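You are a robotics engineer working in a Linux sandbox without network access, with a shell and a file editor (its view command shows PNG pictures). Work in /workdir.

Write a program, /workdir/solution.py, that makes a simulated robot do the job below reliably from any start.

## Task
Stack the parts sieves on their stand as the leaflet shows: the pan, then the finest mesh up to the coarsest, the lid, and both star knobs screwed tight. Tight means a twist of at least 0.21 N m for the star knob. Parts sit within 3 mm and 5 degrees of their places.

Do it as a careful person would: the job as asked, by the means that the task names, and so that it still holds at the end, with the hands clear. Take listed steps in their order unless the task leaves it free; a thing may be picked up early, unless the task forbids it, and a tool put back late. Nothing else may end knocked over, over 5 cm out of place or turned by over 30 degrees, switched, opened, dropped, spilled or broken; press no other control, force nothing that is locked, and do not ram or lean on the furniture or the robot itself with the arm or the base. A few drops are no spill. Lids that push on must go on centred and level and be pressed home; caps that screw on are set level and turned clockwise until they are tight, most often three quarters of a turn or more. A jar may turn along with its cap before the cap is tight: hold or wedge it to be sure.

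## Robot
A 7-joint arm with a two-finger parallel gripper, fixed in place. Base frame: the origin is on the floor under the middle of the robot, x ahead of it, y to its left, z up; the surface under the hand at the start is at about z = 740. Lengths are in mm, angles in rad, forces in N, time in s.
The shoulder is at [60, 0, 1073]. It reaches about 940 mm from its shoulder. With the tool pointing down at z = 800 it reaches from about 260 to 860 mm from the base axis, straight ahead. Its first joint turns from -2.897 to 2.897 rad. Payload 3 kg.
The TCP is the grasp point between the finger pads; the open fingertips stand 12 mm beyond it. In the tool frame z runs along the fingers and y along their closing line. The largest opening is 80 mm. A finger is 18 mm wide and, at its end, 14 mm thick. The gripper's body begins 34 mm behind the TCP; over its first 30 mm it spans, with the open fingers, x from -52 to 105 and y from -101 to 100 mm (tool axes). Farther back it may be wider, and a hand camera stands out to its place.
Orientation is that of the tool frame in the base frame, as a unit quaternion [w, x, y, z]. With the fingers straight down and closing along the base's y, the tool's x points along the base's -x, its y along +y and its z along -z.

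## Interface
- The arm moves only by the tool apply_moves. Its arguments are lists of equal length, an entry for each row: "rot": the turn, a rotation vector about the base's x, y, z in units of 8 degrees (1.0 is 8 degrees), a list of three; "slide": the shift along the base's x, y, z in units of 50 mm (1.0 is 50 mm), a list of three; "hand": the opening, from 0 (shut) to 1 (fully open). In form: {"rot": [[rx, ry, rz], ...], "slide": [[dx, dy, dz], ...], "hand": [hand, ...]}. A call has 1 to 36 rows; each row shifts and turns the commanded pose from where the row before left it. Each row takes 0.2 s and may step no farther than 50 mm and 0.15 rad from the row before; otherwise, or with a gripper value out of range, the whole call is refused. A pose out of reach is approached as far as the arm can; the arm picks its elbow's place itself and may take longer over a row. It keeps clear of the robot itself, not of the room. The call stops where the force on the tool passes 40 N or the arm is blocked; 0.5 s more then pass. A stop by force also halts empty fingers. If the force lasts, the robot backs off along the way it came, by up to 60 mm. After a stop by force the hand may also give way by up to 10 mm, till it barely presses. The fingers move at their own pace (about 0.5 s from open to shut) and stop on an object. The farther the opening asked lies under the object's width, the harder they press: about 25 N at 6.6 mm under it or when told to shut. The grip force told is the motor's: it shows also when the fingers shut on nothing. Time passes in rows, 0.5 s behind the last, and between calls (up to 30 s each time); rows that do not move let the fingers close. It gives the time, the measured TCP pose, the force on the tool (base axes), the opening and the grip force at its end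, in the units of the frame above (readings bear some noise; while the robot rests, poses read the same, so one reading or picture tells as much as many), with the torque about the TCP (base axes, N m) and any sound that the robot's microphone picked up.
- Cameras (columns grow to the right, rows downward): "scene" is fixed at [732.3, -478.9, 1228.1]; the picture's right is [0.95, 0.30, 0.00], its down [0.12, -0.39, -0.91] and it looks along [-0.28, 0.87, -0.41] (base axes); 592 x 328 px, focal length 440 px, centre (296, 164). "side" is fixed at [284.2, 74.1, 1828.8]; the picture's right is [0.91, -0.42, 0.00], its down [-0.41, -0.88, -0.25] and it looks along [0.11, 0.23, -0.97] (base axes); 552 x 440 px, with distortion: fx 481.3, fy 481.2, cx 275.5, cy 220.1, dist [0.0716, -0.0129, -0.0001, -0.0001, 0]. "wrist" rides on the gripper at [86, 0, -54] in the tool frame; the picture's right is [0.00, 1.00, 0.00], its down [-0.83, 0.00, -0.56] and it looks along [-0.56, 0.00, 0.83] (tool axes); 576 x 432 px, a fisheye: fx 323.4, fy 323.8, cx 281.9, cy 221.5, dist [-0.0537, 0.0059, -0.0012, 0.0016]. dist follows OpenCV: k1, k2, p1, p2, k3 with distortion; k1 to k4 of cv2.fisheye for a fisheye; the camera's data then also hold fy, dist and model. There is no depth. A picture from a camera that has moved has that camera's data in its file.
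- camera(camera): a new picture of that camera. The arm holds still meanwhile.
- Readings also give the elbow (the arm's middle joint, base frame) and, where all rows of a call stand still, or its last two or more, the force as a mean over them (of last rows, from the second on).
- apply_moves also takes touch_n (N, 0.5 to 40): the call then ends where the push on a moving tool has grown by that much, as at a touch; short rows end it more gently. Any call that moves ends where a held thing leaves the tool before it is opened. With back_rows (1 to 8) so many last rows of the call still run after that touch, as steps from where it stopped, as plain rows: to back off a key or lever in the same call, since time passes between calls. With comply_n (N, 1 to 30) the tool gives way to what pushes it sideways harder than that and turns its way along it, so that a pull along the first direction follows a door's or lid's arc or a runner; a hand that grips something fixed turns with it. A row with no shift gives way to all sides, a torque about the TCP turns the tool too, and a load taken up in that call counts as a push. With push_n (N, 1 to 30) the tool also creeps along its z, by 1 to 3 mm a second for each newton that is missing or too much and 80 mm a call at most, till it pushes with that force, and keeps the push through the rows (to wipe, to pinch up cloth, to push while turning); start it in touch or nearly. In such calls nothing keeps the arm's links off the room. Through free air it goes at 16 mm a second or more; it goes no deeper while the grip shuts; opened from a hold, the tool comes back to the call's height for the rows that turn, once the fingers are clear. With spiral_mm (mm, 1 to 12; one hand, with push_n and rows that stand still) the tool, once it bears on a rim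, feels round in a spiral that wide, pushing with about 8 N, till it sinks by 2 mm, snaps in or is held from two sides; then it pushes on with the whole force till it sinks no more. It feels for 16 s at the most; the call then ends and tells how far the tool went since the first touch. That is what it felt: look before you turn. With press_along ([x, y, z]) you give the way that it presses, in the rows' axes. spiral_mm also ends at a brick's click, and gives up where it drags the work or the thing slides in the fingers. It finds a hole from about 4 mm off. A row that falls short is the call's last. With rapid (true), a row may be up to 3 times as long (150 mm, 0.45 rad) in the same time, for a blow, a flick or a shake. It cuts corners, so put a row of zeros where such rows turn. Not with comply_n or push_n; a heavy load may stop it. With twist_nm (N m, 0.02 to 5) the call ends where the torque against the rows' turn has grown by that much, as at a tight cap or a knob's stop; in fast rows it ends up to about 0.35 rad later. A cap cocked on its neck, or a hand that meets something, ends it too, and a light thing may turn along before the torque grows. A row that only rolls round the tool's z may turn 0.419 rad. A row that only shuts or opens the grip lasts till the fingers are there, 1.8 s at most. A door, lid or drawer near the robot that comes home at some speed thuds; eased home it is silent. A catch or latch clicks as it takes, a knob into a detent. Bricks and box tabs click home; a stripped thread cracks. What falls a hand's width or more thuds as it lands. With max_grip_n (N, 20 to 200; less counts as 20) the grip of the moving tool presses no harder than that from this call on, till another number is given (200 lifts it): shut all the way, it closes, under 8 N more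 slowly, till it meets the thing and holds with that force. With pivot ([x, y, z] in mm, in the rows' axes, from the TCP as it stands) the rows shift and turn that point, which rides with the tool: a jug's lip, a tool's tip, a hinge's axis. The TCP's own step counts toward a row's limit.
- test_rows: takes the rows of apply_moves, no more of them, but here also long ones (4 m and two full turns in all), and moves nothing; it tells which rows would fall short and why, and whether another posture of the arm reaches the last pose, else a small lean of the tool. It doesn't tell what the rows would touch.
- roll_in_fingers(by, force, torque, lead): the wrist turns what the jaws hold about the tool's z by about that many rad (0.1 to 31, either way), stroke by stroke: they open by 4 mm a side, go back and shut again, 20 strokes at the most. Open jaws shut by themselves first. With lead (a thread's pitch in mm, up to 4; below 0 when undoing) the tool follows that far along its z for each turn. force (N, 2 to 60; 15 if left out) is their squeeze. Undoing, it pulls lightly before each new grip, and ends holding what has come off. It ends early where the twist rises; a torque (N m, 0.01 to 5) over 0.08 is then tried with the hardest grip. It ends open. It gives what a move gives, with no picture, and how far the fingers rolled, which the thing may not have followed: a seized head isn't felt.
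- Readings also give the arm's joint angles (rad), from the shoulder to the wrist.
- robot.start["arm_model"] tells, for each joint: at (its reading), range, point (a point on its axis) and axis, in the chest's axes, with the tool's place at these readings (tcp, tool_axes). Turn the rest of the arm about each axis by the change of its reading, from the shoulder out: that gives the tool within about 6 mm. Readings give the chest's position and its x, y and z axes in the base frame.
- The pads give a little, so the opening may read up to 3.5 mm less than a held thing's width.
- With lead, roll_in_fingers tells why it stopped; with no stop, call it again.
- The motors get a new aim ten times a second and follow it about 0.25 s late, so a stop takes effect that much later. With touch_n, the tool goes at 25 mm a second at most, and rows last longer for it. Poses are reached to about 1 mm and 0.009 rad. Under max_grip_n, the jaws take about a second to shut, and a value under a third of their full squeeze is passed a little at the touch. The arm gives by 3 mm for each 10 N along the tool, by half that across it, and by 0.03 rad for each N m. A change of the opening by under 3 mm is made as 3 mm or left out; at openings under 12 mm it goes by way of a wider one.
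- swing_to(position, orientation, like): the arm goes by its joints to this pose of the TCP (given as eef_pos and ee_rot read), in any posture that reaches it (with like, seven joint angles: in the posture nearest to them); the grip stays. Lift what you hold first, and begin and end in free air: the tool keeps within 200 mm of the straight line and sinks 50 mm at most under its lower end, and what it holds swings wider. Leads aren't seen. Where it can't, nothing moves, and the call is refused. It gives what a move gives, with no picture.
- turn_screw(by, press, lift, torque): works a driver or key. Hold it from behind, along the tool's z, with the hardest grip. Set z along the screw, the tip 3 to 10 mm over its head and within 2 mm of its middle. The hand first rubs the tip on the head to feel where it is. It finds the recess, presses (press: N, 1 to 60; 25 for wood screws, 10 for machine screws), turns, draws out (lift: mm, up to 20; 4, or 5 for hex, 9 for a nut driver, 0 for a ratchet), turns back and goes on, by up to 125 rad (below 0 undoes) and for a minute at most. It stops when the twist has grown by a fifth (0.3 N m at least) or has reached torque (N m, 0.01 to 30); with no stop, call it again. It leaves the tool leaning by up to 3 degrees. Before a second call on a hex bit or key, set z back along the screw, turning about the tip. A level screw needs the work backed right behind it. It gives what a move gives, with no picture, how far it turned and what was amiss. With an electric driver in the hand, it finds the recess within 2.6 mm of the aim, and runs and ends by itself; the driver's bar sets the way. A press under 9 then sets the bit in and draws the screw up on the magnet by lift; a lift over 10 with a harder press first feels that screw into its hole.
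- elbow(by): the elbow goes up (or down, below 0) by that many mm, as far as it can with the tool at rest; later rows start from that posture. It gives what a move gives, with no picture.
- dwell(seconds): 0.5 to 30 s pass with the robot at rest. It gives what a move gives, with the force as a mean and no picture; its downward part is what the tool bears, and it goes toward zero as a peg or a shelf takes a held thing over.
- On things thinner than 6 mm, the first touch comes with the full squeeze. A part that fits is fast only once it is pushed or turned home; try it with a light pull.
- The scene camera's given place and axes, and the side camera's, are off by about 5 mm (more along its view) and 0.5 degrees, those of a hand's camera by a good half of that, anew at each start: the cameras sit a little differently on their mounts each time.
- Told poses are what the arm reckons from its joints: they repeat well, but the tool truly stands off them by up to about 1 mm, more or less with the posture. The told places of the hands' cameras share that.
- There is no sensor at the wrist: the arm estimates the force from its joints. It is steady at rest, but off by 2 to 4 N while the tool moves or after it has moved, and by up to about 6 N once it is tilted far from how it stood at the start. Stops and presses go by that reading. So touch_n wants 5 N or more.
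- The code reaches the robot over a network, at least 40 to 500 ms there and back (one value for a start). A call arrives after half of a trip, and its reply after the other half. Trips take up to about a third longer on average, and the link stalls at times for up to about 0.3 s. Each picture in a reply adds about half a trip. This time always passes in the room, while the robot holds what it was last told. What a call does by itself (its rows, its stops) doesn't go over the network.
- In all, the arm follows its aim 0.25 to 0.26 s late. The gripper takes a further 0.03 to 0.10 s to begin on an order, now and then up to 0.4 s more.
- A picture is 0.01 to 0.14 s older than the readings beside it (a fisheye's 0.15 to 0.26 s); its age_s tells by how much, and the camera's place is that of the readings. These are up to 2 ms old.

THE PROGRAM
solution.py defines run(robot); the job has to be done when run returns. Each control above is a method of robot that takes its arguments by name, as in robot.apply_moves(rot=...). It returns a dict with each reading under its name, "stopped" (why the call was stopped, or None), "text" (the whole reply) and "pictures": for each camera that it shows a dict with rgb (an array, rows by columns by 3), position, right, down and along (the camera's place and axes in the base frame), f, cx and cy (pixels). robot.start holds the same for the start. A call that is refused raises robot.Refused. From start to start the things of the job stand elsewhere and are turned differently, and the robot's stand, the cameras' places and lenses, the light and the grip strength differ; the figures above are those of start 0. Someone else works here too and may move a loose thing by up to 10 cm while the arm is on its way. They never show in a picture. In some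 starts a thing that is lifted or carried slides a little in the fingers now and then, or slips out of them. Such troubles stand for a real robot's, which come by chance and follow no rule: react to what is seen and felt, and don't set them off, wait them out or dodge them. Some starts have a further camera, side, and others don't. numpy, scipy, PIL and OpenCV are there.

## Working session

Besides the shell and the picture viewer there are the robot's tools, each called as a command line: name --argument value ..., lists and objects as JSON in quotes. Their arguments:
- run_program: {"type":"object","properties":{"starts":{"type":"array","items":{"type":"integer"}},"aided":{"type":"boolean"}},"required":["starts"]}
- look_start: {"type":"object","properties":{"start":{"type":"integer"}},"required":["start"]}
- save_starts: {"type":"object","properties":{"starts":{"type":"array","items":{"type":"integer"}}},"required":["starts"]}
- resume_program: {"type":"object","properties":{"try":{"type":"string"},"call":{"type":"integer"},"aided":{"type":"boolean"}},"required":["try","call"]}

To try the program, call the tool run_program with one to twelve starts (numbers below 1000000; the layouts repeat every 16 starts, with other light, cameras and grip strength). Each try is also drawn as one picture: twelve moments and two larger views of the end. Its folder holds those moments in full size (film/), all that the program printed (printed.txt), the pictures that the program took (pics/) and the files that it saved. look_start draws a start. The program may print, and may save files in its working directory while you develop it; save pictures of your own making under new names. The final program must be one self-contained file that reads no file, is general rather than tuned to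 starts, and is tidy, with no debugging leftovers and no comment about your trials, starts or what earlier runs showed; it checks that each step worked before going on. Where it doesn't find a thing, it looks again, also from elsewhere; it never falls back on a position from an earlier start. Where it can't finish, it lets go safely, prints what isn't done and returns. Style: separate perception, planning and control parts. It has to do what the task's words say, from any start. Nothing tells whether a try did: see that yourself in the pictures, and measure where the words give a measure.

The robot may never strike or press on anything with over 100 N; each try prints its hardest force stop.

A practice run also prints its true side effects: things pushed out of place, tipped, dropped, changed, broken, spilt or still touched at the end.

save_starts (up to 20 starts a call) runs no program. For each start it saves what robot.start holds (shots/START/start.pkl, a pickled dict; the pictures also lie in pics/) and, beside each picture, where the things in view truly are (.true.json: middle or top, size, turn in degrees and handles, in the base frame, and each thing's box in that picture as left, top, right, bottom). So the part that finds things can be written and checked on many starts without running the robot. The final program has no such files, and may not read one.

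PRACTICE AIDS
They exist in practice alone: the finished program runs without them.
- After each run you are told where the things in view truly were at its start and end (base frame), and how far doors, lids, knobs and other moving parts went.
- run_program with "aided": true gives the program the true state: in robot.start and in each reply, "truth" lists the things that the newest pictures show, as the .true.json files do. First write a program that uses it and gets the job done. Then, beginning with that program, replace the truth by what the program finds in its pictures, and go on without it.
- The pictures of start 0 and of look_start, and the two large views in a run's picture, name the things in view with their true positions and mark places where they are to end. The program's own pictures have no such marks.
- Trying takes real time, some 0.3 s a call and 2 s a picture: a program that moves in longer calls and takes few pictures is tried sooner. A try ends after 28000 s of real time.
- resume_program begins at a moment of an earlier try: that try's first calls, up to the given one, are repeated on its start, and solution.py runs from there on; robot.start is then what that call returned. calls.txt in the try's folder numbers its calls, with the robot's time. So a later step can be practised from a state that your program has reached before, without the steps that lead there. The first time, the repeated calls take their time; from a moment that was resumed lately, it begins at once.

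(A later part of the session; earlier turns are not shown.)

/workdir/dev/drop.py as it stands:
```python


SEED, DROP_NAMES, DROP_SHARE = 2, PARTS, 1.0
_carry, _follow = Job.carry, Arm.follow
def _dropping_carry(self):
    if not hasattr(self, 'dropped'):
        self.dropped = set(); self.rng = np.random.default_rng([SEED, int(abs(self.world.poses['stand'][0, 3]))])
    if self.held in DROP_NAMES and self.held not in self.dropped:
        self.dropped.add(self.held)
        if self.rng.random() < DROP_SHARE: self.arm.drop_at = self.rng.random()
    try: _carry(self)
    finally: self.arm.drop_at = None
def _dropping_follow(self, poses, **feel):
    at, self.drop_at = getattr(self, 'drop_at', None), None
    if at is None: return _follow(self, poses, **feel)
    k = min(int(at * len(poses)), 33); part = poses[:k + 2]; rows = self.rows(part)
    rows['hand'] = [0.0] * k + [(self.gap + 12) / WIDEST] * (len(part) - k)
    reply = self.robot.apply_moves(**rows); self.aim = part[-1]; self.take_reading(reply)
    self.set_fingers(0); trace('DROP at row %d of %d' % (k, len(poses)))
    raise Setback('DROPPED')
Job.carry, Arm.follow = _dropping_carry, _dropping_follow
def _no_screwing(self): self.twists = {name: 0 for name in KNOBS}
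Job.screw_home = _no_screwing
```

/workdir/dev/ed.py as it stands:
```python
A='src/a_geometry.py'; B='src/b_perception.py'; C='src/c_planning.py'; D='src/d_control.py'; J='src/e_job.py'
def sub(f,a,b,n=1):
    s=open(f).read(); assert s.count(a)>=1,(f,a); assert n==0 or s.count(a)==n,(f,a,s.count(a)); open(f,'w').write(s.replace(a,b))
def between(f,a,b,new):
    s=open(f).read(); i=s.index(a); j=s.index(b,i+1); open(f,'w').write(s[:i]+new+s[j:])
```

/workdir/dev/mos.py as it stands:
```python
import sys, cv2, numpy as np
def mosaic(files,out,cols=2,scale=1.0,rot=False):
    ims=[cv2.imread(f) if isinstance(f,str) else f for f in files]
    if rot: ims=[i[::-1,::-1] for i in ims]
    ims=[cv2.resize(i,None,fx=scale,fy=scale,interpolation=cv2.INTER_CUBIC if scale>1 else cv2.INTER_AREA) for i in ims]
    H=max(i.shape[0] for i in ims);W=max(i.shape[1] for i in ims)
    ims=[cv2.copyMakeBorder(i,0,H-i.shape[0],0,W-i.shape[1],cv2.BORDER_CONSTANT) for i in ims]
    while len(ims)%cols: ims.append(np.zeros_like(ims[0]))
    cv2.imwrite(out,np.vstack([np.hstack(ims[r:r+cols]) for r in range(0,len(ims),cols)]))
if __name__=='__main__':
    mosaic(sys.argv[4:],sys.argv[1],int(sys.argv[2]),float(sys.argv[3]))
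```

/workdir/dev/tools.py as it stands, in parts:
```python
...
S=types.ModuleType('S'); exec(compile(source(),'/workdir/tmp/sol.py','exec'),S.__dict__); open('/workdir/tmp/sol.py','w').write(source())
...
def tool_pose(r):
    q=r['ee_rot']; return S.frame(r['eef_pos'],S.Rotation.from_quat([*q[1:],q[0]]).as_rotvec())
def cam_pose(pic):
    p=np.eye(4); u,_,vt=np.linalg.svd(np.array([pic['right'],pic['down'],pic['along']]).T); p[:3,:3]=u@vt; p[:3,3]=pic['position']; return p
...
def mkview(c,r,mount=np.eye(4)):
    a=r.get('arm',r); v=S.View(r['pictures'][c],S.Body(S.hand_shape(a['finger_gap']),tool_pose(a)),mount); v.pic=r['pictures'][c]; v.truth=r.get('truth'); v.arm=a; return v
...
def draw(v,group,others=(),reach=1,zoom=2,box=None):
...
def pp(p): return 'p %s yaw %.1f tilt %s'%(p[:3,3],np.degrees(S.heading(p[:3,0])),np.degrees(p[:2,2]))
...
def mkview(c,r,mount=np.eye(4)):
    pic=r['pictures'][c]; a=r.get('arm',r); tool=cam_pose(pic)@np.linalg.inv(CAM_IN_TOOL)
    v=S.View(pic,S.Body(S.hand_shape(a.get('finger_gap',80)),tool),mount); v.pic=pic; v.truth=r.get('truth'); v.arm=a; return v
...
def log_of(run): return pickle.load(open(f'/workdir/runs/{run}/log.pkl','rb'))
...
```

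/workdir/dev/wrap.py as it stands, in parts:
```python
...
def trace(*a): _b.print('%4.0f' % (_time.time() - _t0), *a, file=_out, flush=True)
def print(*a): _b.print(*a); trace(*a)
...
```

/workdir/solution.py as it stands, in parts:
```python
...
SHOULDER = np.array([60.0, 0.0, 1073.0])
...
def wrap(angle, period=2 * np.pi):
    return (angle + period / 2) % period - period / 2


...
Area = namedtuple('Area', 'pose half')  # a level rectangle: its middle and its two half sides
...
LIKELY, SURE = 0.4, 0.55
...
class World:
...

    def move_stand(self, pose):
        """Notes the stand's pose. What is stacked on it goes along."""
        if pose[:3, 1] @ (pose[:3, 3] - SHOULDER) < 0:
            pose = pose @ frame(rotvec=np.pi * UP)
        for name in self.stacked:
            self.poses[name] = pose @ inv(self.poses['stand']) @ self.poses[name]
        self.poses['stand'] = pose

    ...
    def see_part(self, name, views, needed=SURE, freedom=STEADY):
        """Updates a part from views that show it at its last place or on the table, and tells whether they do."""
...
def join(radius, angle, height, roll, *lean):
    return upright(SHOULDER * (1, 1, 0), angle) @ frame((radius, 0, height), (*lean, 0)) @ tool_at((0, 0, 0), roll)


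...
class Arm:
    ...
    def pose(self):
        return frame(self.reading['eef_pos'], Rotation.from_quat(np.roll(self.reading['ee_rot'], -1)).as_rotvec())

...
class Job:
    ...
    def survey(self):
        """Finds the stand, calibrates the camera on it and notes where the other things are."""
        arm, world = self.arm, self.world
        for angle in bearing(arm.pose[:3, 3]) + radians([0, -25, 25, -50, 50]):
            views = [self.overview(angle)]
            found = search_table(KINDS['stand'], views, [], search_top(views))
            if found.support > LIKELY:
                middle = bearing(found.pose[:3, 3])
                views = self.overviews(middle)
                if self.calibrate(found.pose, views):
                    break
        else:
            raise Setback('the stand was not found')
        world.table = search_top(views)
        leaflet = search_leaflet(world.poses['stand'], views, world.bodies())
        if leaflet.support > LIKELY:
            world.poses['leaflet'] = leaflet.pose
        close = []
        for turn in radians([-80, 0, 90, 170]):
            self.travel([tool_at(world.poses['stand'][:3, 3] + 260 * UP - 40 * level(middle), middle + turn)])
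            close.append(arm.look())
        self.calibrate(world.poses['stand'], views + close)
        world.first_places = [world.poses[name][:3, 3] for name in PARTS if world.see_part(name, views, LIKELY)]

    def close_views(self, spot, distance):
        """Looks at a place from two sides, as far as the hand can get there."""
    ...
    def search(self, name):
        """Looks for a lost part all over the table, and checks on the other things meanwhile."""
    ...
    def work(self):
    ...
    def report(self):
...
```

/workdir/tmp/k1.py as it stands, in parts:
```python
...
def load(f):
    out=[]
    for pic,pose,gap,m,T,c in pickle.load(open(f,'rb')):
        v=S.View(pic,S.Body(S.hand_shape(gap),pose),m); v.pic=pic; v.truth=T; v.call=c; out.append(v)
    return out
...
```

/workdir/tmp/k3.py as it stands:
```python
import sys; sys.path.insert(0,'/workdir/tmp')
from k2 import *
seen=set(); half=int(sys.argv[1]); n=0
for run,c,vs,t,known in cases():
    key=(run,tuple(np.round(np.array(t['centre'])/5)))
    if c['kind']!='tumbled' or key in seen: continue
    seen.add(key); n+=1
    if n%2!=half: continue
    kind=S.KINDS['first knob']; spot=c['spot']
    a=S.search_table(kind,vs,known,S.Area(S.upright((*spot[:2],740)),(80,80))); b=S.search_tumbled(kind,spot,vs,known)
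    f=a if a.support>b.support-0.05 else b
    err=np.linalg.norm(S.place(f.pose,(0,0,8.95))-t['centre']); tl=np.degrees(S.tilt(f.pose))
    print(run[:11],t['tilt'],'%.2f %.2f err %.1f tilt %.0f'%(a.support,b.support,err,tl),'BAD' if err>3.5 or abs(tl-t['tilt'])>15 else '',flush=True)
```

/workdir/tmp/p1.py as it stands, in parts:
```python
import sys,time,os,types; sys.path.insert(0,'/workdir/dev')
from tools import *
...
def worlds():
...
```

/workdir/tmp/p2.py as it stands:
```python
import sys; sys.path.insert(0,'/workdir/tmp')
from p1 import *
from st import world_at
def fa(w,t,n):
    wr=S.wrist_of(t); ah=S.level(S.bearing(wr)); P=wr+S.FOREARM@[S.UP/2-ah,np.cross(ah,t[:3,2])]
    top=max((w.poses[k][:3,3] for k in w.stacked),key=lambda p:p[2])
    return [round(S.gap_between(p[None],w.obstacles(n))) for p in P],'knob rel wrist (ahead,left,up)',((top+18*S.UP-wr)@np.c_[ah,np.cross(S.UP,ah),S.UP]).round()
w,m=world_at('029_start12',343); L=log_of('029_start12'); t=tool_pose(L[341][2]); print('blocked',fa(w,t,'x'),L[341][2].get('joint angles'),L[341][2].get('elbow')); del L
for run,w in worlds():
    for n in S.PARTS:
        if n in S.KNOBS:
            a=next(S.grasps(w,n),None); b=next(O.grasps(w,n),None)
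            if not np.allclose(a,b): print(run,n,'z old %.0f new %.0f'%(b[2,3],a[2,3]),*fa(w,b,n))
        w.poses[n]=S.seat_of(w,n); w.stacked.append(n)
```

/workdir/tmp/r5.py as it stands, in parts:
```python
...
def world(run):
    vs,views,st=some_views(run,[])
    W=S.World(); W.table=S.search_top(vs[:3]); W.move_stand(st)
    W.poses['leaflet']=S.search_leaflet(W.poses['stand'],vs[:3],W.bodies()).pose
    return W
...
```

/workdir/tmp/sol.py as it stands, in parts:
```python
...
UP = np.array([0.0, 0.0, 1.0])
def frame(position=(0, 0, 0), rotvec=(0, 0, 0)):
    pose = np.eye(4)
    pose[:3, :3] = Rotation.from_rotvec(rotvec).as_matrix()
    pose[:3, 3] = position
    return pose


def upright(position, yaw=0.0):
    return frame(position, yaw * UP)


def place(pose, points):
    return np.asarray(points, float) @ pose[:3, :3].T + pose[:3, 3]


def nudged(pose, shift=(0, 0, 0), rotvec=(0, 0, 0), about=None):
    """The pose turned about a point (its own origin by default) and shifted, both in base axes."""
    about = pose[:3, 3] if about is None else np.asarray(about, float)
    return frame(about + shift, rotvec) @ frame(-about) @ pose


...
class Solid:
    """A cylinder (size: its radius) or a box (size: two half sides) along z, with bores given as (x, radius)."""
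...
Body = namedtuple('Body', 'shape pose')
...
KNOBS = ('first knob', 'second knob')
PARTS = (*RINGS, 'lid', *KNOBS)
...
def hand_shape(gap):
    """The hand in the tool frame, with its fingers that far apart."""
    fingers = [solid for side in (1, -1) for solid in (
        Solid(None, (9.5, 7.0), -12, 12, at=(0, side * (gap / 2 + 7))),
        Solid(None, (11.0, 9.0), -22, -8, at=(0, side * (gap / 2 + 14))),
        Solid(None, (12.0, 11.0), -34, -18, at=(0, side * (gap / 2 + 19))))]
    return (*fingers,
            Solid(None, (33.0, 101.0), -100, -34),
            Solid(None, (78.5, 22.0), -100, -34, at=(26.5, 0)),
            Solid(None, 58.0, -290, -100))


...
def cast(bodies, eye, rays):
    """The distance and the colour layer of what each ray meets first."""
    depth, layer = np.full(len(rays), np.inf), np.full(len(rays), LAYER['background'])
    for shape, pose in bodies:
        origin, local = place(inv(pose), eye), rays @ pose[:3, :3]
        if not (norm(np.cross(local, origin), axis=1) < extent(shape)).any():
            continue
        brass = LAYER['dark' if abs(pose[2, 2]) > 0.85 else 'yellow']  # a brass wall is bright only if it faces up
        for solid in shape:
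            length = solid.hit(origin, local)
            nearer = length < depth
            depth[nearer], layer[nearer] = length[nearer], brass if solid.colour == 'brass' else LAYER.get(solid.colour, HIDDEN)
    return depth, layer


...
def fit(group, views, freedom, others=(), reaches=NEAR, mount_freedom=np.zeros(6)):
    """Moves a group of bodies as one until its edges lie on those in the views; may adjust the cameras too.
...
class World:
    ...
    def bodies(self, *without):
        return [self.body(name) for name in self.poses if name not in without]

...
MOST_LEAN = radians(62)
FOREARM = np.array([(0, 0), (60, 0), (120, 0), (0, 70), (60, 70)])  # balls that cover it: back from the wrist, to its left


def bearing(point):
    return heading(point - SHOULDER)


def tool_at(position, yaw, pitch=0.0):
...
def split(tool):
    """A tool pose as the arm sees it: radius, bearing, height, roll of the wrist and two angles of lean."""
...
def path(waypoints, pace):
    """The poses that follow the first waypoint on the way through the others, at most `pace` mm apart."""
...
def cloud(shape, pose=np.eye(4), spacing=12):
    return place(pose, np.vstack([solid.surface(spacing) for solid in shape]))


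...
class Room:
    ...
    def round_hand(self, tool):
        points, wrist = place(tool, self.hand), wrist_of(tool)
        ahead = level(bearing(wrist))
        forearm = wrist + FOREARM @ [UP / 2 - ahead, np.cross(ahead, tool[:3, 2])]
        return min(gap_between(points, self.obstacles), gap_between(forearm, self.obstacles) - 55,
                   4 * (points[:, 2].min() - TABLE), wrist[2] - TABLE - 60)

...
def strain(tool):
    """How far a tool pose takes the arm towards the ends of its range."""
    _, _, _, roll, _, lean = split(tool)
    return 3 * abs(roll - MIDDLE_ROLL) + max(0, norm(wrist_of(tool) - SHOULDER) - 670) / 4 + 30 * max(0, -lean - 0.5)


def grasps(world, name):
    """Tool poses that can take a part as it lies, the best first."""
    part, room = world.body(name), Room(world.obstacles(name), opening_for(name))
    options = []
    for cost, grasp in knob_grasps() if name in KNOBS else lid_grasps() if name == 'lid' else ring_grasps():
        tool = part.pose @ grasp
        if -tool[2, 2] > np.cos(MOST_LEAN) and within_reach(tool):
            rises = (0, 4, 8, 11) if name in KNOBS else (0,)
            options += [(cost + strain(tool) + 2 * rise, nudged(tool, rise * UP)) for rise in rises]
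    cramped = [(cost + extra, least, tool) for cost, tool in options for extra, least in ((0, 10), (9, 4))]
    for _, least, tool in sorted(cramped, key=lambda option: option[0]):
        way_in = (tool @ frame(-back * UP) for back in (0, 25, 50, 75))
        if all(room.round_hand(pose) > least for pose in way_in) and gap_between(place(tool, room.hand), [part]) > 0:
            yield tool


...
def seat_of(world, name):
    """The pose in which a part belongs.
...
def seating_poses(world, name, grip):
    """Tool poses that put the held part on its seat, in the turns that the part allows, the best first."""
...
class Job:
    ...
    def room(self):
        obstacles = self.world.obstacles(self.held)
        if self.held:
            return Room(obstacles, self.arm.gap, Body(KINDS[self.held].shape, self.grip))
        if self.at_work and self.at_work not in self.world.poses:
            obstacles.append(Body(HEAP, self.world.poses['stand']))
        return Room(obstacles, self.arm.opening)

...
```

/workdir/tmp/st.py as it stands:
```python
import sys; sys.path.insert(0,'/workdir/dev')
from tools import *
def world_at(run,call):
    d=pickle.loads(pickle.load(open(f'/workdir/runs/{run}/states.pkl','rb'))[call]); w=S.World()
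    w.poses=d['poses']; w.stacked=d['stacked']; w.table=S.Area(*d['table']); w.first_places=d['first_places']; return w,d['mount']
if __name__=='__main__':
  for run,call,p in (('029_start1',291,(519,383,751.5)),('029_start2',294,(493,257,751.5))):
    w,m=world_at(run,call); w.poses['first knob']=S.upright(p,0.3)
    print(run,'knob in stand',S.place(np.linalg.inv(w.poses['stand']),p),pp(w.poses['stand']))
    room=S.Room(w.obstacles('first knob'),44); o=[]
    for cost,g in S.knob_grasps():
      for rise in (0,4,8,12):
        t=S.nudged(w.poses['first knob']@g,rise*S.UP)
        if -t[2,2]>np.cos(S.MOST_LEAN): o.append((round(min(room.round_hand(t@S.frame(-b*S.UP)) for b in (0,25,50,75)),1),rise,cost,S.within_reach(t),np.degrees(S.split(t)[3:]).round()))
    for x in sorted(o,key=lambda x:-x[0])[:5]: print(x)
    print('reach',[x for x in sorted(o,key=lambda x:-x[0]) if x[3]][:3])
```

```bash
cd /workdir; cat > tmp/e33.py <<'E'
import sys; sys.path.insert(0,'/workdir/dev')
from ed import *
sub(C,"(0, 70), (60, 70)])","(0, 60), (60, 60)])")
sub(C,"""    options = []
    for cost, grasp""","""    options, bottom = [], cloud(*part)[:, 2].min()
    for cost, grasp""")
sub(C,"""            rises = (0, 4, 8, 11) if name in KNOBS else (0,)
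            options += [(cost + strain(tool) + 2 * rise, nudged(tool, rise * UP)) for rise in rises]
""","""            spare = max(0, bottom + 9 - place(tool, room.hand)[:, 2].min()) if name in KNOBS else 0
            options += [(cost + strain(tool) + 2 * rise, nudged(tool, rise * UP)) for rise in (0, 4, 8, 11) if rise <= spare]
""")
E
python3 tmp/e33.py; python3 tmp/p1.py | grep knob | cut -c1-170; python3 tmp/p2.py | cut -c1-90
cat > tmp/p4.py <<'E'
import sys; sys.path.insert(0,'/workdir/tmp')
from p1 import *
for run,w in list(worlds())[int(sys.argv[1]):16:5]:
    for n in S.PARTS[:5]: w.poses[n]=S.seat_of(w,n); w.stacked.append(n)
    row=[]; t0=time.time()
    for p in [(76,43),(47,-64),(-85,-50),(-60,55),(80,-25),(-50,-55),(88,58),(0,-86),(0,86),(116,0),(-116,0)]:
        w.poses['first knob']=w.poses['stand']@S.upright((*p,11.5*(abs(p[0])<99 and abs(p[1])<69)),0.3)
        g=next(S.grasps(w,'first knob'),None); row.append('%s%s'%(p,'-' if g is None else '+'))
    w.poses['first knob']=w.poses['stand']@S.frame((-200,-60,17.9),(np.pi,0,0)); g=next(S.grasps(w,'first knob'))
    print(run,*row,'upside lean %.0f'%np.degrees(np.arccos(-g[2,2])),'%.0fs'%(time.time()-t0),flush=True)
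E
python3 tmp/p4.py 0
```

```text
017_start2 [('first knob', [70.0, 0.0, -0.0], [70.0, 0.0, -0.0])]
017_start4 [('first knob', [110.0, 9.0, 3.0], [-10.0, 0.0, -0.0]), ('second knob', [74.0, 10.0, -3.0], [74.0, 0.0, -0.0])]
017_start5 [('second knob', [54.0, 8.0, -6.0], [54.0, 0.0, -0.0])]
017_start6 [('second knob', [41.0, 0.0, -0.0], [41.0, 0.0, -0.0])]
018_start1 [('first knob', [20.0, -10.0, 28.0], [185.0, -1.0, 10.0])]
018_start9 [('second knob', [66.0, 27.0, -12.0], [66.0, 9.0, -4.0])]
018_start10 [('first knob', [157.0, 8.0, 18.0], [-38.0, 18.0, 24.0])]
018_start12 [('second knob', [87.0, 10.0, -0.0], [27.0, 0.0, -0.0])]
018_start14 [('first knob', [132.0, 7.0, 7.0], [132.0, 0.0, -0.0]), ('second knob', [66.0, 0.0, -0.0], [66.0, 0.0, -0.0])]
022_start9 [('second knob', [63.0, 27.0, -14.0], [63.0, 9.0, -5.0])]
blocked ([76, 100, 100, 50, 80], 'knob rel wrist (ahead,left,up)', array([-31.,  74., -49.
017_start2 first knob z old 755 new 759 [100, 100, 100, 62, 100] knob rel wrist (ahead,lef
017_start4 first knob z old 755 new 759 [59, 92, 100, 54, 82] knob rel wrist (ahead,left,u
017_start4 second knob z old 755 new 759 [90, 92, 100, 53, 66] knob rel wrist (ahead,left,
017_start5 second knob z old 755 new 755 [100, 100, 100, 59, 92] knob rel wrist (ahead,lef
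017_start6 second knob z old 759 new 755 [66, 70, 100, 74, 70] knob rel wrist (ahead,left,
018_start1 first knob z old 763 new 759 [60, 88, 100, 57, 87] knob rel wrist (ahead,left,u
018_start9 second knob z old 759 new 766 [75, 87, 100, 41, 71] knob rel wrist (ahead,left,
018_start10 first knob z old 759 new 759 [83, 81, 100, 99, 97] knob rel wrist (ahead,left,
018_start12 second knob z old 755 new 755 [68, 66, 100, 47, 66] knob rel wrist (ahead,left
018_start14 first knob z old 755 new 759 [62, 100, 100, 54, 92] knob rel wrist (ahead,left
018_start14 second knob z old 755 new 759 [74, 66, 100, 62, 66] knob rel wrist (ahead,left
022_start9 second knob z old 759 new 766 [74, 87, 100, 40, 70] knob rel wrist (ahead,left,
017_start0 (76, 43)+ (47, -64)- (-85, -50)+ (-60, 55)- (80, -25)- (-50, -55)- (88, 58)+ (0, -86)- (0, 86)- (116, 0)+ (-116, 0)+ upside lean 40 24s
017_start7 (76, 43)- (47, -64)- (-85, -50)+ (-60, 55)- (80, -25)- (-50, -55)- (88, 58)+ (0, -86)- (0, 86)- (116, 0)+ (-116, 0)+ upside lean 40 23s
018_start11 (76, 43)- (47, -64)- (-85, -50)+ (-60, 55)- (80, -25)- (-50, -55)- (88, 58)+ (0, -86)- (0, 86)- (116, 0)+ (-116, 0)+ upside lean 40 24s
022_start3 (76, 43)- (47, -64)- (-85, -50)+ (-60, 55)- (80, -25)- (-50, -55)- (88, 58)+ (0, -86)- (0, 86)- (116, 0)+ (-116, 0)+ upside lean 40 24s
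```

```bash
cd /workdir; ls runs/029_start1/film | head -20; python3 - <<'E'
import sys; sys.path.insert(0,'/workdir/dev')
from tools import *
ims=[]
for n in range(16):
    s=pickle.load(open(f'shots/{n}/start.pkl','rb')); p=s['pictures']['scene']; C=cam_pose(p); T=tool_pose(s)
    d=T[:3,3]-C[:3,3]; a=abs(d@T[:3,1])/np.linalg.norm(d); ims.append((a/np.linalg.norm(d),n,p,C,T))
out=[]
for _,n,p,C,T in sorted(ims,key=lambda x:-x[0])[:4]:
    def pr(x): l=S.place(np.linalg.inv(C),S.place(T,x)); return np.array([p['cx'],p['cy']])+p['f']*l[:2]/l[2]
    c=pr((20,0,-60)); z=4; im=cv2.resize(p['rgb'][...,::-1].copy(),None,fx=z,fy=z,interpolation=cv2.INTER_CUBIC)
    for x in [(-52,0,-34),(-52,0,-64),(105,0,-34),(105,0,-64),(0,0,0),(-33,0,-34)]: cv2.circle(im,tuple(((pr(x)+.5)*z).astype(int)),3,(0,0,255),-1)
    out.append(cv2.warpAffine(im,np.float32([[1,0,200-c[0]*z],[0,1,200-c[1]*z]]),(400,400))); print(n)
cv2.imwrite('tmp/hand.png',np.hstack(out))
E
```

```text
00_0s.png
01_26s.png
02_51s.png
03_74s.png
04_106s.png
05_133s.png
06_183s.png
07_235s.png
08_293s.png
09_366s.png
10_458s.png
11_564s.png
2
5
1
12
```

View /workdir/tmp/hand.png

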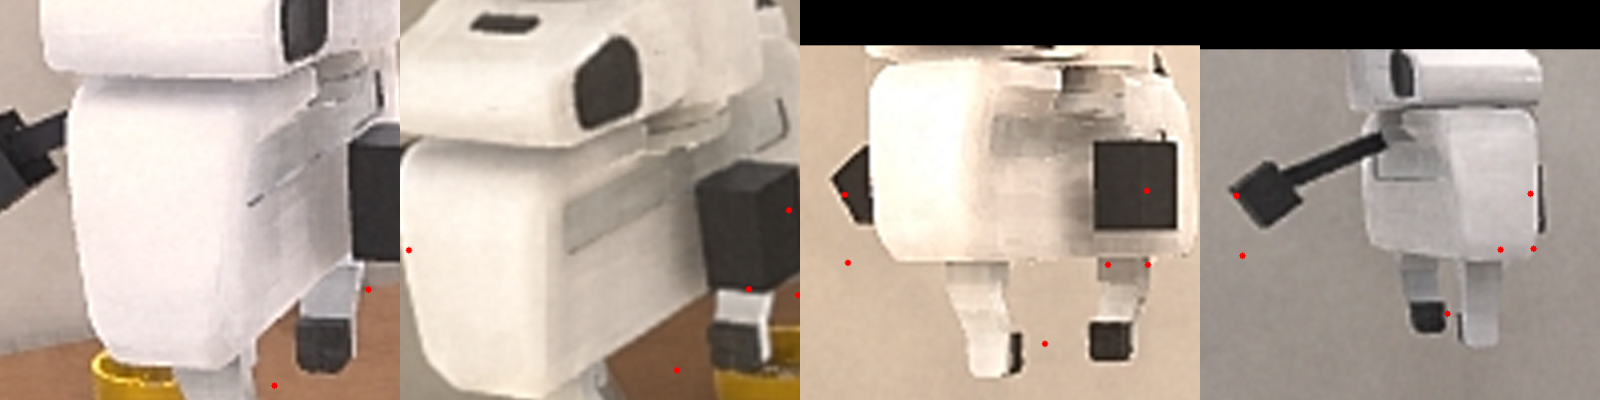

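```bash
cd /workdir; python3 - <<'E'
import sys; sys.path.insert(0,'/workdir/dev')
from ed import *
sub(A,"Solid(None, (78.5, 22.0), -100, -34, at=(26.5, 0))","Solid(None, (78.5, 20.0), -100, -46, at=(26.5, 0))")
E
python3 tmp/p4.py 0 & python3 tmp/p4.py 2 > tmp/p4b.txt; wait; cat tmp/p4b.txt
```

```text
017_start0 (76, 43)+ (47, -64)+ (-85, -50)+ (-60, 55)+ (80, -25)- (-50, -55)+ (88, 58)+ (0, -86)+ (0, 86)- (116, 0)+ (-116, 0)+ upside lean 50 20s
017_start7 (76, 43)+ (47, -64)+ (-85, -50)+ (-60, 55)+ (80, -25)- (-50, -55)+ (88, 58)+ (0, -86)+ (0, 86)+ (116, 0)+ (-116, 0)+ upside lean 50 18s
018_start11 (76, 43)+ (47, -64)+ (-85, -50)+ (-60, 55)+ (80, -25)- (-50, -55)+ (88, 58)+ (0, -86)+ (0, 86)- (116, 0)+ (-116, 0)+ upside lean 50 19s
022_start3 (76, 43)+ (47, -64)+ (-85, -50)+ (-60, 55)- (80, -25)- (-50, -55)+ (88, 58)+ (0, -86)+ (0, 86)+ (116, 0)+ (-116, 0)+ upside lean 50 18s
017_start4 (76, 43)+ (47, -64)+ (-85, -50)+ (-60, 55)+ (80, -25)- (-50, -55)+ (88, 58)+ (0, -86)+ (0, 86)- (116, 0)+ (-116, 0)+ upside lean 50 20s
018_start8 (76, 43)+ (47, -64)- (-85, -50)+ (-60, 55)+ (80, -25)- (-50, -55)+ (88, 58)+ (0, -86)- (0, 86)- (116, 0)+ (-116, 0)+ upside lean 50 22s
018_start13 (76, 43)+ (47, -64)+ (-85, -50)+ (-60, 55)+ (80, -25)- (-50, -55)+ (88, 58)+ (0, -86)+ (0, 86)- (116, 0)+ (-116, 0)+ upside lean 50 19s
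```

```bash
cd /workdir; grep -c "another way" runs/02[2-6]*/trace.txt | grep -v ":0"; cat > tmp/p5.py <<'E'
import sys; sys.path.insert(0,'/workdir/tmp')
from p1 import *
for run,w in worlds():
    row=[]
    for n in S.PARTS:
        a=next(S.grasps(w,n)); g=np.linalg.inv(a)@w.poses[n]
        row.append('%d%s'%(round(np.degrees(np.arccos(-a[2,2]))),'/z%.0f'%a[2,3] if n in S.KNOBS else '')+('' if S.seating_poses(w,n,g) else '!'))
        w.poses[n]=S.seat_of(w,n); w.stacked.append(n)
    print(run,*row,flush=True)
E
python3 tmp/p5.py
```

```text
runs/024_start8/trace.txt:2
017_start0 0 0 0 0 0 20/z759 0/z755
017_start2 0 0 0 0 0 0/z759 0/z755
017_start4 0 0 0 0 0 10/z759 10/z759
017_start5 0 0 0 0 0 0/z755 10/z755
017_start6 0 0 0 0 0 0/z755 0/z755
017_start7 0 0 0 0 0 0/z755 0/z755
018_start1 0 0 0 0 0 20/z759 10/z759
018_start8 0 0 0 0 10 10/z759 0/z755
018_start9 0 0 0 0 40 0/z755 30/z759!
018_start10 0 0 0 0 0 20/z759 0/z755
018_start11 0 0 0 0 0 10/z759 0/z755
018_start12 0 0 0 0 0 0/z755 10/z755
018_start13 0 0 0 0 0 0/z755 0/z755
018_start14 0 0 0 0 0 10/z759 0/z759
018_start15 0 0 0 0 0 0/z755 10/z759/workdir/tmp/p5.py:7: RuntimeWarning: invalid value encountered in arccos
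  row.append('%d%s'%(round(np.degrees(np.arccos(-a[2,2]))),'/z%.0f'%a[2,3] if n in S.KNOBS else '')+('' if S.seating_poses(w,n,g) else '!'))
Traceback (most recent call last):
  File "/workdir/tmp/p5.py", line 7, in <module>
    row.append('%d%s'%(round(np.degrees(np.arccos(-a[2,2]))),'/z%.0f'%a[2,3] if n in S.KNOBS else '')+('' if S.seating_poses(w,n,g) else '!'))
                       ~~~~~^^^^^^^^^^^^^^^^^^^^^^^^^^^^^^^^
ValueError: cannot convert float NaN to integer
```

```bash
cd /workdir; python3 - <<'E'
import sys; sys.path.insert(0,'/workdir/dev')
from ed import *
between(C,"FOREARM = ","\n\n\ndef bearing","""FOREARM = np.array([(0, 0, 0), (-60, 0, 30), (-120, 0, 60), (0, 60, 12), (-60, 60, 42)])  # from the wrist: ahead, left, up""")
sub(C,"FOREARM @ [UP / 2 - ahead, np.cross(ahead, tool[:3, 2])]","FOREARM @ [ahead, np.cross(ahead, tool[:3, 2]), UP]")
E
sed -i 's/np.arccos(-a\[2,2\])/np.arccos(min(1,-a[2,2]))/' tmp/p5.py; python3 tmp/p5.py | tr '\n' ';'; python3 - <<'E'
import sys; sys.path.insert(0,'/workdir/tmp')
from st import *
w,m=world_at('029_start12',343); w.poses['second knob']=S.upright((728,-258,740),0.4); g=next(S.grasps(w,'second knob')); print(g[:3,3],np.degrees(S.split(g)[3:]))
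E
```

```text
017_start0 0 0 0 0 0 20/z759 0/z755;017_start2 0 0 0 0 0 0/z755 0/z755;017_start4 0 0 0 0 0 0/z755 0/z755;017_start5 0 0 0 0 0 0/z755 0/z755;017_start6 0 0 0 0 0 0/z755 0/z759;017_start7 0 0 0 0 0 0/z755 0/z755;018_start1 0 0 0 0 0 10/z755 10/z759;018_start8 0 0 0 0 10 10/z759 0/z755;018_start9 0 0 0 0 40 0/z755 30/z759!;018_start10 0 0 0 0 0 20/z759 0/z755;018_start11 0 0 0 0 0 10/z759 0/z755;018_start12 0 0 0 0 0 0/z755 10/z755;018_start13 0 0 0 0 0 0/z755 0/z755;018_start14 0 0 0 0 0 0/z755 0/z755;018_start15 0 0 0 0 0 0/z755 10/z759;022_start3 0 0 0 0 0 10/z759 0/z755;022_start9 0 0 0 0 40 0/z755 30/z763!;[ 728.   -258.    758.95] [-15.96   2.75   9.61]
```

```bash
cd /workdir; python3 tmp/p3.py 022_start9 | cut -c1-200; python3 - <<'E'
import sys; sys.path.insert(0,'/workdir/tmp')
from p1 import *
for run,w in worlds():
    if 'start9' not in run: continue
    print([S.place(np.linalg.inv(w.poses['stand']),w.poses[k][:3,3]).round() for k in S.KNOBS],pp(w.poses['stand']))
    w.poses['first knob'],w.poses['second knob']=w.poses['second knob'],w.poses['first knob']; row=[]
    for n in S.PARTS:
        a=next(S.grasps(w,n)); row.append(round(np.degrees(np.arccos(min(1,-a[2,2])))))
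        w.poses[n]=S.seat_of(w,n); w.stacked.append(n)
    print(row)
E
```

```text
[array([  84., -151.,    0.]), array([166., 117.,   0.])] p [541.26 442.13 740.  ] yaw -45.0 tilt [0. 0.]
[0, 0, 0, 0, 40, 10, 0]
[array([  84., -151.,    0.]), array([166., 117.,   0.])] p [541.35 441.91 740.  ] yaw -45.1 tilt [0. 0.]
[0, 0, 0, 0, 40, 10, 0]
```

```bash
cd /workdir; python3 - <<'E'
import sys; sys.path.insert(0,'/workdir/dev')
from ed import *
sub(B,'''    def move_stand(self, pose):
''','''    def order_knobs(self):
        """Lets the farther knob go first, as the forearm may have to pass over the rods to get to it."""
        poses = [self.poses.pop(name) for name in KNOBS if name in self.poses]
        self.poses.update(zip(KNOBS, sorted(poses, key=lambda pose: -norm(pose[:3, 3] - SHOULDER))))

    def move_stand(self, pose):
''')
sub(J,"""if world.see_part(name, views, LIKELY)]
""","""if world.see_part(name, views, LIKELY)]
        world.order_knobs()
""")
sub('tmp/p5.py',"    row=[]\n","    row=[]; w.order_knobs()\n")
E
python3 tmp/p5.py | tr '\n' ';'; sed -i 's/^SEED, DROP_NAMES, DROP_SHARE = .*/SEED, DROP_NAMES, DROP_SHARE = 2, KNOBS, 1.0/' dev/drop.py; sh dev/mk dev/drop.py; python3 -c "import ast;ast.parse(open('/workdir/solution.py').read())"
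```

```text
017_start0 0 0 0 0 0 20/z759 0/z755;017_start2 0 0 0 0 0 0/z755 0/z755;017_start4 0 0 0 0 0 0/z755 10/z755;017_start5 0 0 0 0 0 0/z755 0/z755;017_start6 0 0 0 0 0 0/z759 0/z755;017_start7 0 0 0 0 0 0/z755 0/z755;018_start1 0 0 0 0 0 10/z759 10/z755;018_start8 0 0 0 0 10 0/z755 10/z759;018_start9 0 0 0 0 40 10/z759 0/z755;018_start10 0 0 0 0 0 0/z755 20/z759;018_start11 0 0 0 0 0 0/z755 10/z759;018_start12 0 0 0 0 0 0/z755 0/z755;018_start13 0 0 0 0 0 0/z755 0/z755;018_start14 0 0 0 0 0 0/z755 10/z759;018_start15 0 0 0 0 0 10/z759 0/z755;022_start3 0 0 0 0 0 10/z759 0/z755;022_start9 0 0 0 0 40 10/z759 0/z755;
```

```bash
cd /workdir; cat dev/mkresume.py dev/notight.py
```

```text
"""mkresume.py state.pkl|run call [extra.py] : builds solution.py that goes on from a saved state"""
import sys,pickle,glob
src,call=sys.argv[1],int(sys.argv[2])
blob=open(src,'rb').read() if src.endswith('.pkl') else pickle.load(open(f'/workdir/runs/{src}/states.pkl','rb'))[call]
extra=''.join(open(f).read() for f in sys.argv[3:])
code=''.join(open(f).read() for f in sorted(glob.glob('/workdir/src/[a-z]_*.py')))+extra+f'''

def run(robot):
    import pickle
    s = pickle.loads({blob!r})
    arm = Arm.__new__(Arm); arm.robot, arm.reading = robot, robot.start; arm.aim, arm.opening, arm.idle_twists, arm.mount = arm.pose, s['opening'], [0], s['mount']
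    _init = Arm.__init__; Arm.__init__ = lambda *a: None; job = Job(robot); job.arm = arm; w = job.world; job.at_work = s['at_work']
    w.poses, w.stacked, w.table, w.first_places = s['poses'], s['stacked'], Area(*s['table']), s['first_places']
    job.work(); job.report()
'''+open('/workdir/dev/wrap.py').read()
open('/workdir/solution.py','w').write(code)


def _no_screwing(self): self.twists = {name: 0 for name in KNOBS}
Job.screw_home = _no_screwing
```

```bash
cd /workdir; cat > dev/mkresume.py <<'E'
"""mkresume.py RUN:CALL ... [extra.py] : builds solution.py that goes on from the saved state that matches the clock"""
import sys,pickle,glob,re
blobs={}
for a in (a for a in sys.argv[1:] if ':' in a):
    run,call=a.split(':'); l=[l for l in open(f'/workdir/runs/{run}/trace.txt') if f'#{call} ' in l][0]
    blobs[tuple(map(float,re.search(r'-> t [\d.]+ \[(.*?)\]',l).group(1).split(',')))]=pickle.load(open(f'/workdir/runs/{run}/states.pkl','rb'))[int(call)]
extra=''.join(open(f).read() for f in sys.argv[1:] if ':' not in f)
code=''.join(open(f).read() for f in sorted(glob.glob('/workdir/src/[a-z]_*.py')))+extra+f'''

def run(robot):
    import pickle
    blobs = {blobs!r}
    s = pickle.loads(blobs[min(blobs, key=lambda p: norm(np.subtract(p, robot.start['eef_pos'])))])
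    arm = Arm.__new__(Arm); arm.robot, arm.reading = robot, robot.start; arm.aim, arm.opening, arm.idle_twists, arm.mount = arm.pose, s['opening'], [0], s['mount']
    _init = Arm.__init__; Arm.__init__ = lambda *a: None; job = Job(robot); job.arm = arm; w = job.world; job.at_work = s['at_work']
    w.poses, w.stacked, w.table, w.first_places = s['poses'], s['stacked'], Area(*s['table']), s['first_places']
    job.work(); job.report()
'''+open('/workdir/dev/wrap.py').read()
open('/workdir/solution.py','w').write(code)
E
python3 dev/mkresume.py 029_start1:274 029_start2:277 029_start11:408 029_start12:321 029_start3:271 dev/notight.py; python3 -c "import ast;ast.parse(open('/workdir/solution.py').read())"
```

```text
(no output)
```

resume_program --try "029_start1" --call 274 --aided true

```text
start 1: the program ran to its end; ended at 630 s after 104 calls; force stops 0; side effects: sv pan was dropped, not set down; sv coarse was dropped, not set down; picture: runs/030_start1/film.png
truly, at the start (base frame, mm): grey catch pan middle [699.0, 252.0, 759.0], turned 146.0 degrees; yellow fine sieve middle [81.0, 692.0, 759.0], turned -40.0 degrees; green medium sieve middle [584.0, 139.0, 759.0], turned -167.0 degrees; red coarse sieve middle [236.0, 489.0, 759.0], turned 28.0 degrees; blue sieve lid middle [331.0, 660.0, 761.0], turned -43.0 degrees; star knob middle [616.0, 373.0, 749.0], turned -15.0 degrees; star knob middle [547.0, 443.0, 749.0], turned 165.0 degrees; sieve stand middle [435.0, 407.0, 825.0], turned -45.0 degrees
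truly, at the end (base frame, mm): grey catch pan middle [435.0, 406.0, 773.0], turned -157.0 degrees; yellow fine sieve middle [434.0, 407.0, 805.0], turned -16.0 degrees; green medium sieve middle [434.0, 407.0, 837.0], turned -94.0 degrees; red coarse sieve middle [434.0, 406.0, 869.0], turned 33.0 degrees; blue sieve lid middle [434.0, 407.0, 903.0], turned -45.0 degrees; star knob middle [381.0, 461.0, 917.0], turned -96.0 degrees; star knob middle [489.0, 352.0, 917.0], turned -56.0 degrees; sieve stand middle [435.0, 406.0, 825.0], turned -45.0 degrees; leaflet middle [719.0, 534.0, 873.0], turned -52.0 degrees
Setback: there is no room to take the first knob.
Setback: the first knob has to be taken another way.
Done. The knobs took 0.00 and 0.00 N m.
```

resume_program --try "029_start11" --call 408 --aided true

```text
start 11: the program ran to its end; ended at 872 s after 149 calls; force stops 0; side effects: sv medium was dropped, not set down; sv fine was dropped, not set down; picture: runs/031_start11/film.png
truly, at the start (base frame, mm): grey catch pan middle [517.0, 240.0, 759.0], turned -38.0 degrees; yellow fine sieve middle [33.0, 660.0, 759.0], turned 132.0 degrees; green medium sieve middle [681.0, 133.0, 759.0], turned -178.0 degrees; red coarse sieve middle [196.0, 530.0, 759.0], turned 24.0 degrees; blue sieve lid middle [288.0, 668.0, 761.0], turned -52.0 degrees; star knob middle [665.0, 294.0, 749.0], turned -156.0 degrees; star knob middle [568.0, 423.0, 749.0], turned -148.0 degrees
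truly, at the end (base frame, mm): grey catch pan middle [399.0, 441.0, 773.0], turned 10.0 degrees; yellow fine sieve middle [400.0, 442.0, 805.0], turned 143.0 degrees; green medium sieve middle [399.0, 441.0, 837.0], turned -128.0 degrees; red coarse sieve middle [399.0, 441.0, 869.0], turned 62.0 degrees; blue sieve lid middle [400.0, 441.0, 903.0], turned -46.0 degrees; star knob middle [454.0, 387.0, 917.0], turned 71.0 degrees; star knob middle [345.0, 496.0, 917.0], turned -107.0 degrees; sieve stand middle [400.0, 442.0, 825.0], turned -45.0 degrees; leaflet middle [630.0, 631.0, 873.0], turned -55.0 degrees
Setback: there is no room to take the second knob.
Setback: the second knob is not in the fingers as it should be.
Setback: the second knob has to be taken another way.
Setback: the second knob has to be taken another way.
Done. The knobs took 0.00 and 0.00 N m.
```

```bash
cd /workdir; for r in 030_start1 031_start11; do grep -E "Setback|tumbled|see .*knob|held|stopped" runs/$r/trace.txt | sed -E "s/ F \[.*gap/ gap/" | cut -c1-170 | grep -v "see second knob 0.[0-9]*/1[5-9][0-9]" | head -24; echo; done
```

```text
 357     tumbled first knob [519.44 375.17 784.  ] 2 0.44/67 p [520.41 383.88 740.  ] yaw 17.2 tilt [0. 0.] 0.82/69 p [518.79 383.62 752.38] yaw 47.8 tilt [ 0.29 -1.33]
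 360 Setback: there is no room to take the first knob.
 391     tumbled first knob [517.85 376.37 784.  ] 2 0.45/68 p [520.78 384.01 740.  ] yaw -5.8 tilt [0. 0.] 0.83/71 p [520.38 384.24 752.21] yaw 0.9 tilt [-4.8  -4.17]
 401     see first knob 0.64/57 p [518.12 384.18 751.83] yaw 3.9 tilt [-0.27 -2.82]
 407     held first knob 0.66/120 p [-26.93   8.84   0.38] yaw 7.2 tilt [-2.89 -0.2 ]
 407 Setback: the first knob has to be taken another way.
 420 #45 apply 23 {'touch_n': 6} -> t 523.8 [602.9, 115.4, 761.0] gap 28.0/45 stopped in row 23: the force on the tool changed by as much as was ask 
 445     tumbled first knob [603.44 113.97 754.  ] 2 0.85/178 p [602.63 116.06 740.  ] yaw 31.2 tilt [0. 0.] 0.85/177 p [602.33 116.13 740.61] yaw 31.5 tilt [ 0.51 -0.87]
 451     see first knob 0.86/98 p [602.69 116.28 740.  ] yaw 29.6 tilt [0. 0.]
 459     held first knob 0.88/112 p [ 0.39 -0.22  0.49] yaw -0.0 tilt [-0.1   0.48]
 470     held first knob 0.75/111 p [-0.79  0.29  0.46] yaw 2.0 tilt [ 0.34 -0.9 ]
 480 #75 apply 14 {'touch_n': 6} -> t 576.2 [489.1, 351.7, 923.0] gap 27.4/45 stopped in row 12: the force on the tool changed by as much as was ask 
 497 #77 apply 4 {'touch_n': 6} -> t 583.0 [489.4, 351.6, 922.4] gap 27.4/45 stopped in row 4: the force on the tool changed by as much as was aske 
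 501     see first knob 0.84/96 p [488.7  352.64 908.53] yaw -55.3 tilt [ 1.61 -2.73]
 506     see second knob 0.81/103 p [615.74 372.49 740.  ] yaw 43.2 tilt [0. 0.]
 511     held second knob 0.87/110 p [ 1.73 -0.02 -0.75] yaw 0.3 tilt [-0.13 -0.39]
 518     held second knob 0.88/114 p [-0.51 -0.03  0.18] yaw 1.2 tilt [1.05 0.08]
 525 #93 apply 15 {'touch_n': 6} -> t 609.6 [381.4, 460.4, 927.7] gap 28.3/45 stopped in row 13: the force on the tool changed by as much as was ask 
 549 #95 apply 4 {'touch_n': 6} -> t 618.6 [380.0, 461.4, 927.1] gap 28.3/45 stopped in row 4: the force on the tool changed by as much as was aske 
 554     see second knob 0.80/102 p [379.73 461.83 909.01] yaw -35.2 tilt [ 1.61 -2.27]
 562     see first knob 0.84/134 p [489.3  351.97 908.02] yaw -53.0 tilt [-0.42 -1.3 ]
 563     see second knob 0.84/141 p [380.83 460.89 908.04] yaw -35.4 tilt [-0.52 -0.96]

 482     tumbled second knob [509.25 507.1  754.  ] 2 0.62/144 p [510.45 505.63 740.  ] yaw 11.5 tilt [0. 0.] 0.76/149 p [510.72 505.47 758.65] yaw -53.4 tilt [-0.15  0.3
 485 Setback: there is no room to take the second knob.
 517     tumbled second knob [509.25 507.1  754.  ] 2 0.52/144 p [510.48 505.66 740.  ] yaw 16.5 tilt [0. 0.] 0.67/149 p [510.36 506.04 756.79] yaw 11.1 tilt [-0.76 -1.03
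 527     see second knob 0.80/102 p [510.94 506.2  756.76] yaw 9.1 tilt [-0.54  3.76]
 534     held second knob 0.37/87 p [ 2.49 -4.    0.2 ] yaw 2.4 tilt [-12.46  22.42]
 534 Setback: the second knob is not in the fingers as it should be.
 549 #45 apply 23 {'touch_n': 6} -> t 711.0 [195.5, 531.4, 761.6] gap 27.6/26 stopped in row 23: the force on the tool changed by as much as was ask 
 576     tumbled second knob [196.71 531.14 754.  ] 2 0.64/169 p [196.76 531.21 740.  ] yaw 15.6 tilt [0. 0.] 0.83/188 p [196.58 530.97 758.61] yaw -44.1 tilt [0.91 1.4 ]
 582     see second knob 0.83/94 p [196.57 531.   758.15] yaw -44.0 tilt [ 1.02 -3.64]
 587     held second knob 0.89/127 p [-0.48 -0.38  1.27] yaw -1.4 tilt [-0.77 -0.16]
 587 Setback: the second knob has to be taken another way.
 598 #75 apply 23 {'touch_n': 6} -> t 759.9 [197.8, 529.1, 756.1] gap 27.9/26 stopped in row 23: the force on the tool changed by as much as was ask 
 628     tumbled second knob [198.12 535.38 754.  ] 2 0.23/170 p [196.23 535.76 740.  ] yaw 38.3 tilt [0. 0.] 0.81/177 p [200.49 530.38 754.92] yaw 39.8 tilt [-32.6   46.
 635     see second knob 0.60/104 p [200.04 530.65 754.04] yaw 31.2 tilt [-30.49  48.5 ]
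 638     see second knob 0.59/105 p [201.44 530.74 753.56] yaw 31.6 tilt [-30.19  48.7 ]
 646     held second knob 0.90/132 p [-2.61 -0.99  0.62] yaw 4.2 tilt [-0.69 -2.52]
 646 Setback: the second knob has to be taken another way.
 661 #108 apply 23 {'touch_n': 6} -> t 811.2 [199.4, 524.5, 757.3] gap 28.3/26 stopped in row 22: the force on the tool changed by as much as was ask 
 690     tumbled second knob [196.71 531.14 754.  ] 2 0.82/176 p [196.86 530.07 740.  ] yaw -2.8 tilt [0. 0.] 0.82/169 p [197.07 530.07 740.99] yaw 56.7 tilt [-0.86 -0.97
 698     see second knob 0.80/97 p [196.1  530.79 740.  ] yaw -2.9 tilt [0. 0.]
 706     held second knob 0.80/118 p [0.07 0.27 1.  ] yaw -1.1 tilt [ 0.73 -0.95]
 711     held second knob 0.82/121 p [ 0.33 -0.8   0.39] yaw -0.4 tilt [-0.58  1.42]
 719 #138 apply 14 {'touch_n': 6} -> t 854.6 [346.1, 495.8, 923.1] gap 27.6/26 stopped in row 11: the force on the tool changed by as much as was ask 
 743 #140 apply 4 {'touch_n': 6} -> t 861.8 [345.6, 496.4, 922.1] gap 27.6/26 stopped in row 3: the force on the tool changed by as much as was aske 
```

```bash
cd /workdir; sed -n '/ 401 /,/ 407 Setback/p' runs/030_start1/trace.txt | sed -E "s/ F \[.*gap/ gap/; s/\('(grey|yellow|green|red|blue|sieve)[^)]*\)//g" | cut -c1-170; ls runs/030_start1/pics | tail -3; grep -E "pic" runs/030_start1/trace.txt | awk '$1>395 && $1<410' | cut -c1-20
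```

```text
 401     see first knob 0.64/57 p [518.12 384.18 751.83] yaw 3.9 tilt [-0.27 -2.82]
 402 #36 apply 6  -> t 506.1 [535.7, 379.1, 804.3] gap 44.0/0  
 403 #37 apply 10 {'touch_n': 8} -> t 508.8 [519.3, 383.4, 773.7] gap 44.0/0  
 404 #38 apply 1 {'max_grip_n': 200.0} -> t 510.4 [519.3, 383.4, 773.7] gap 28.0/45  
 405 #39 apply 3  -> t 511.6 [519.2, 383.8, 794.0] gap 28.0/44  
 407 #40 pic 11   ('star knob', [616.0, 373.0], 740.0, -15.0, 0) ('star knob', [519.0, 384.0], 772.0, 71.0, 4)
 407     held first knob 0.66/120 p [-26.93   8.84   0.38] yaw 7.2 tilt [-2.89 -0.2 ]
 407 Setback: the first knob has to be taken another way.
422_wrist.png
425_wrist.json
425_wrist.png
 400 #35 pic 10 ('st
 407 #40 pic 11 ('gr
```

```bash
cd /workdir; cat > tmp/k5.py <<'E'
import sys; sys.path.insert(0,'/workdir/tmp')
from st import *
w,m=world_at('029_start1',274); L=log_of('030_start1'); ims=[]
for c,a in ((35,34),(40,39)):
    r=L[c][2]; r['arm']=[x[2] for x in L[:c] if 'eef_pos' in x[2]][-1]; v=mkview('wrist',r,m)
    t=[t for t in v.truth if 'knob' in t['name'] and abs(t['centre'][0]-519)<9][0]
    b=S.Body(S.KNOB,S.upright((*t['centre'][:2],t['foot_top_z'][0]),np.radians(t['yaw']))); kn=w.bodies('first knob')
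    for re in (S.NEAR,S.WIDE):
        f=S.fit([b],[v],S.IN_HAND,kn,re); print(c,f.support,f.count,pp(f.pose))
    ims.append(draw(v,[b],kn,zoom=1))
cv2.imwrite('tmp/k5.png',np.hstack(ims))
E
python3 tmp/k5.py
```

```text
35 0.7166666666666667 45 p [515.78 384.17 750.66] yaw 70.5 tilt [ 0.98 -0.95]
35 0.6338028169014085 56 p [518.96 383.14 752.49] yaw 77.0 tilt [ 0.74 -0.72]
40 0.6640625 113 p [493.33 388.39 772.01] yaw 63.5 tilt [-2.73 -3.11]
40 0.016853932584269662 163 p [541.37 366.09 778.36] yaw 156.4 tilt [16.79 -6.4 ]
```

View /workdir/tmp/k5.png

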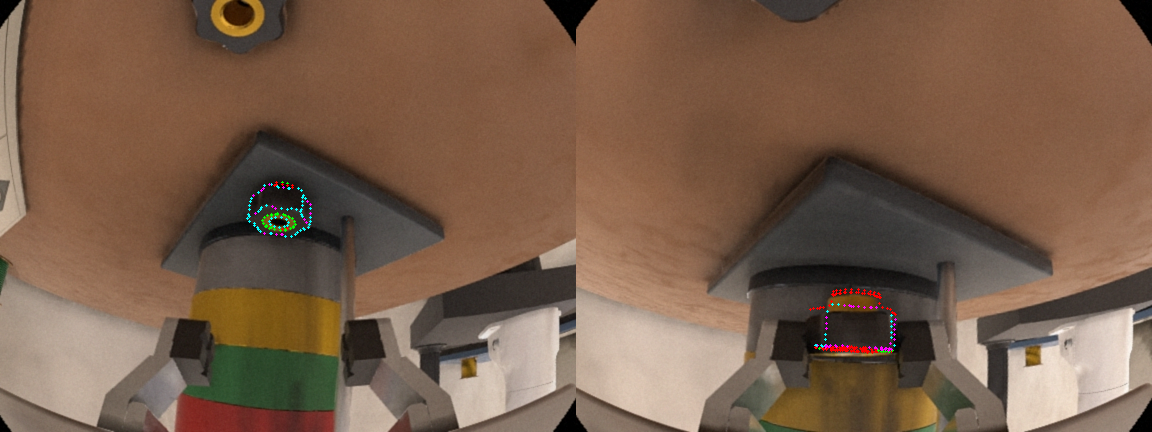

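```bash
cd /workdir; python3 - <<'E'
import sys; sys.path.insert(0,'/workdir/dev')
from ed import *
sub(B,"""LAYER['dark' if abs(pose[2, 2]) > 0.85 else 'yellow']  # a brass wall is bright only if it faces up""","""LAYER['dark' if pose[2, 2] < -0.85 else 'yellow']  # the hub of an upturned knob mirrors its star""")
E
(python3 tmp/k3.py 0 > tmp/k3a.txt & python3 tmp/k3.py 1 > tmp/k3b.txt; wait); cat tmp/k3?.txt | grep -c BAD; cat tmp/k3?.txt | awk '{printf "%s:%s/%s ",$2,$3,$4}'; python3 dev/mkresume.py 029_start2:277 029_start12:321 dev/notight.py
```

```text
1
0:0.00/0.83 0:0.84/0.83 0:0.85/0.85 0:0.00/0.88 43:0.28/0.89 0:0.00/0.87 180:0.65/0.82 0:0.89/0.88 0:0.85/0.82 0:0.85/0.83 0:0.78/0.82 180:0.68/0.79 0:0.82/0.81 180:0.63/0.76 180:0.62/0.80 180:0.68/0.79 90:0.26/0.68 0:0.83/0.83 0:0.79/0.85 0:0.88/0.88 0:0.83/0.83 0:0.86/0.87 0:0.83/0.84 0:0.87/0.87 0:0.84/0.87 90:0.27/0.75 90:0.19/0.63 90:0.23/0.75 0:0.86/0.86 0:0.43/0.84 180:0.61/0.71 0:0.88/0.87 0:0.43/0.77 180:0.70/0.87 180:0.79/0.87 180:0.66/0.82 43:0.41/0.90 0:0.84/0.81 0:0.81/0.78 
```

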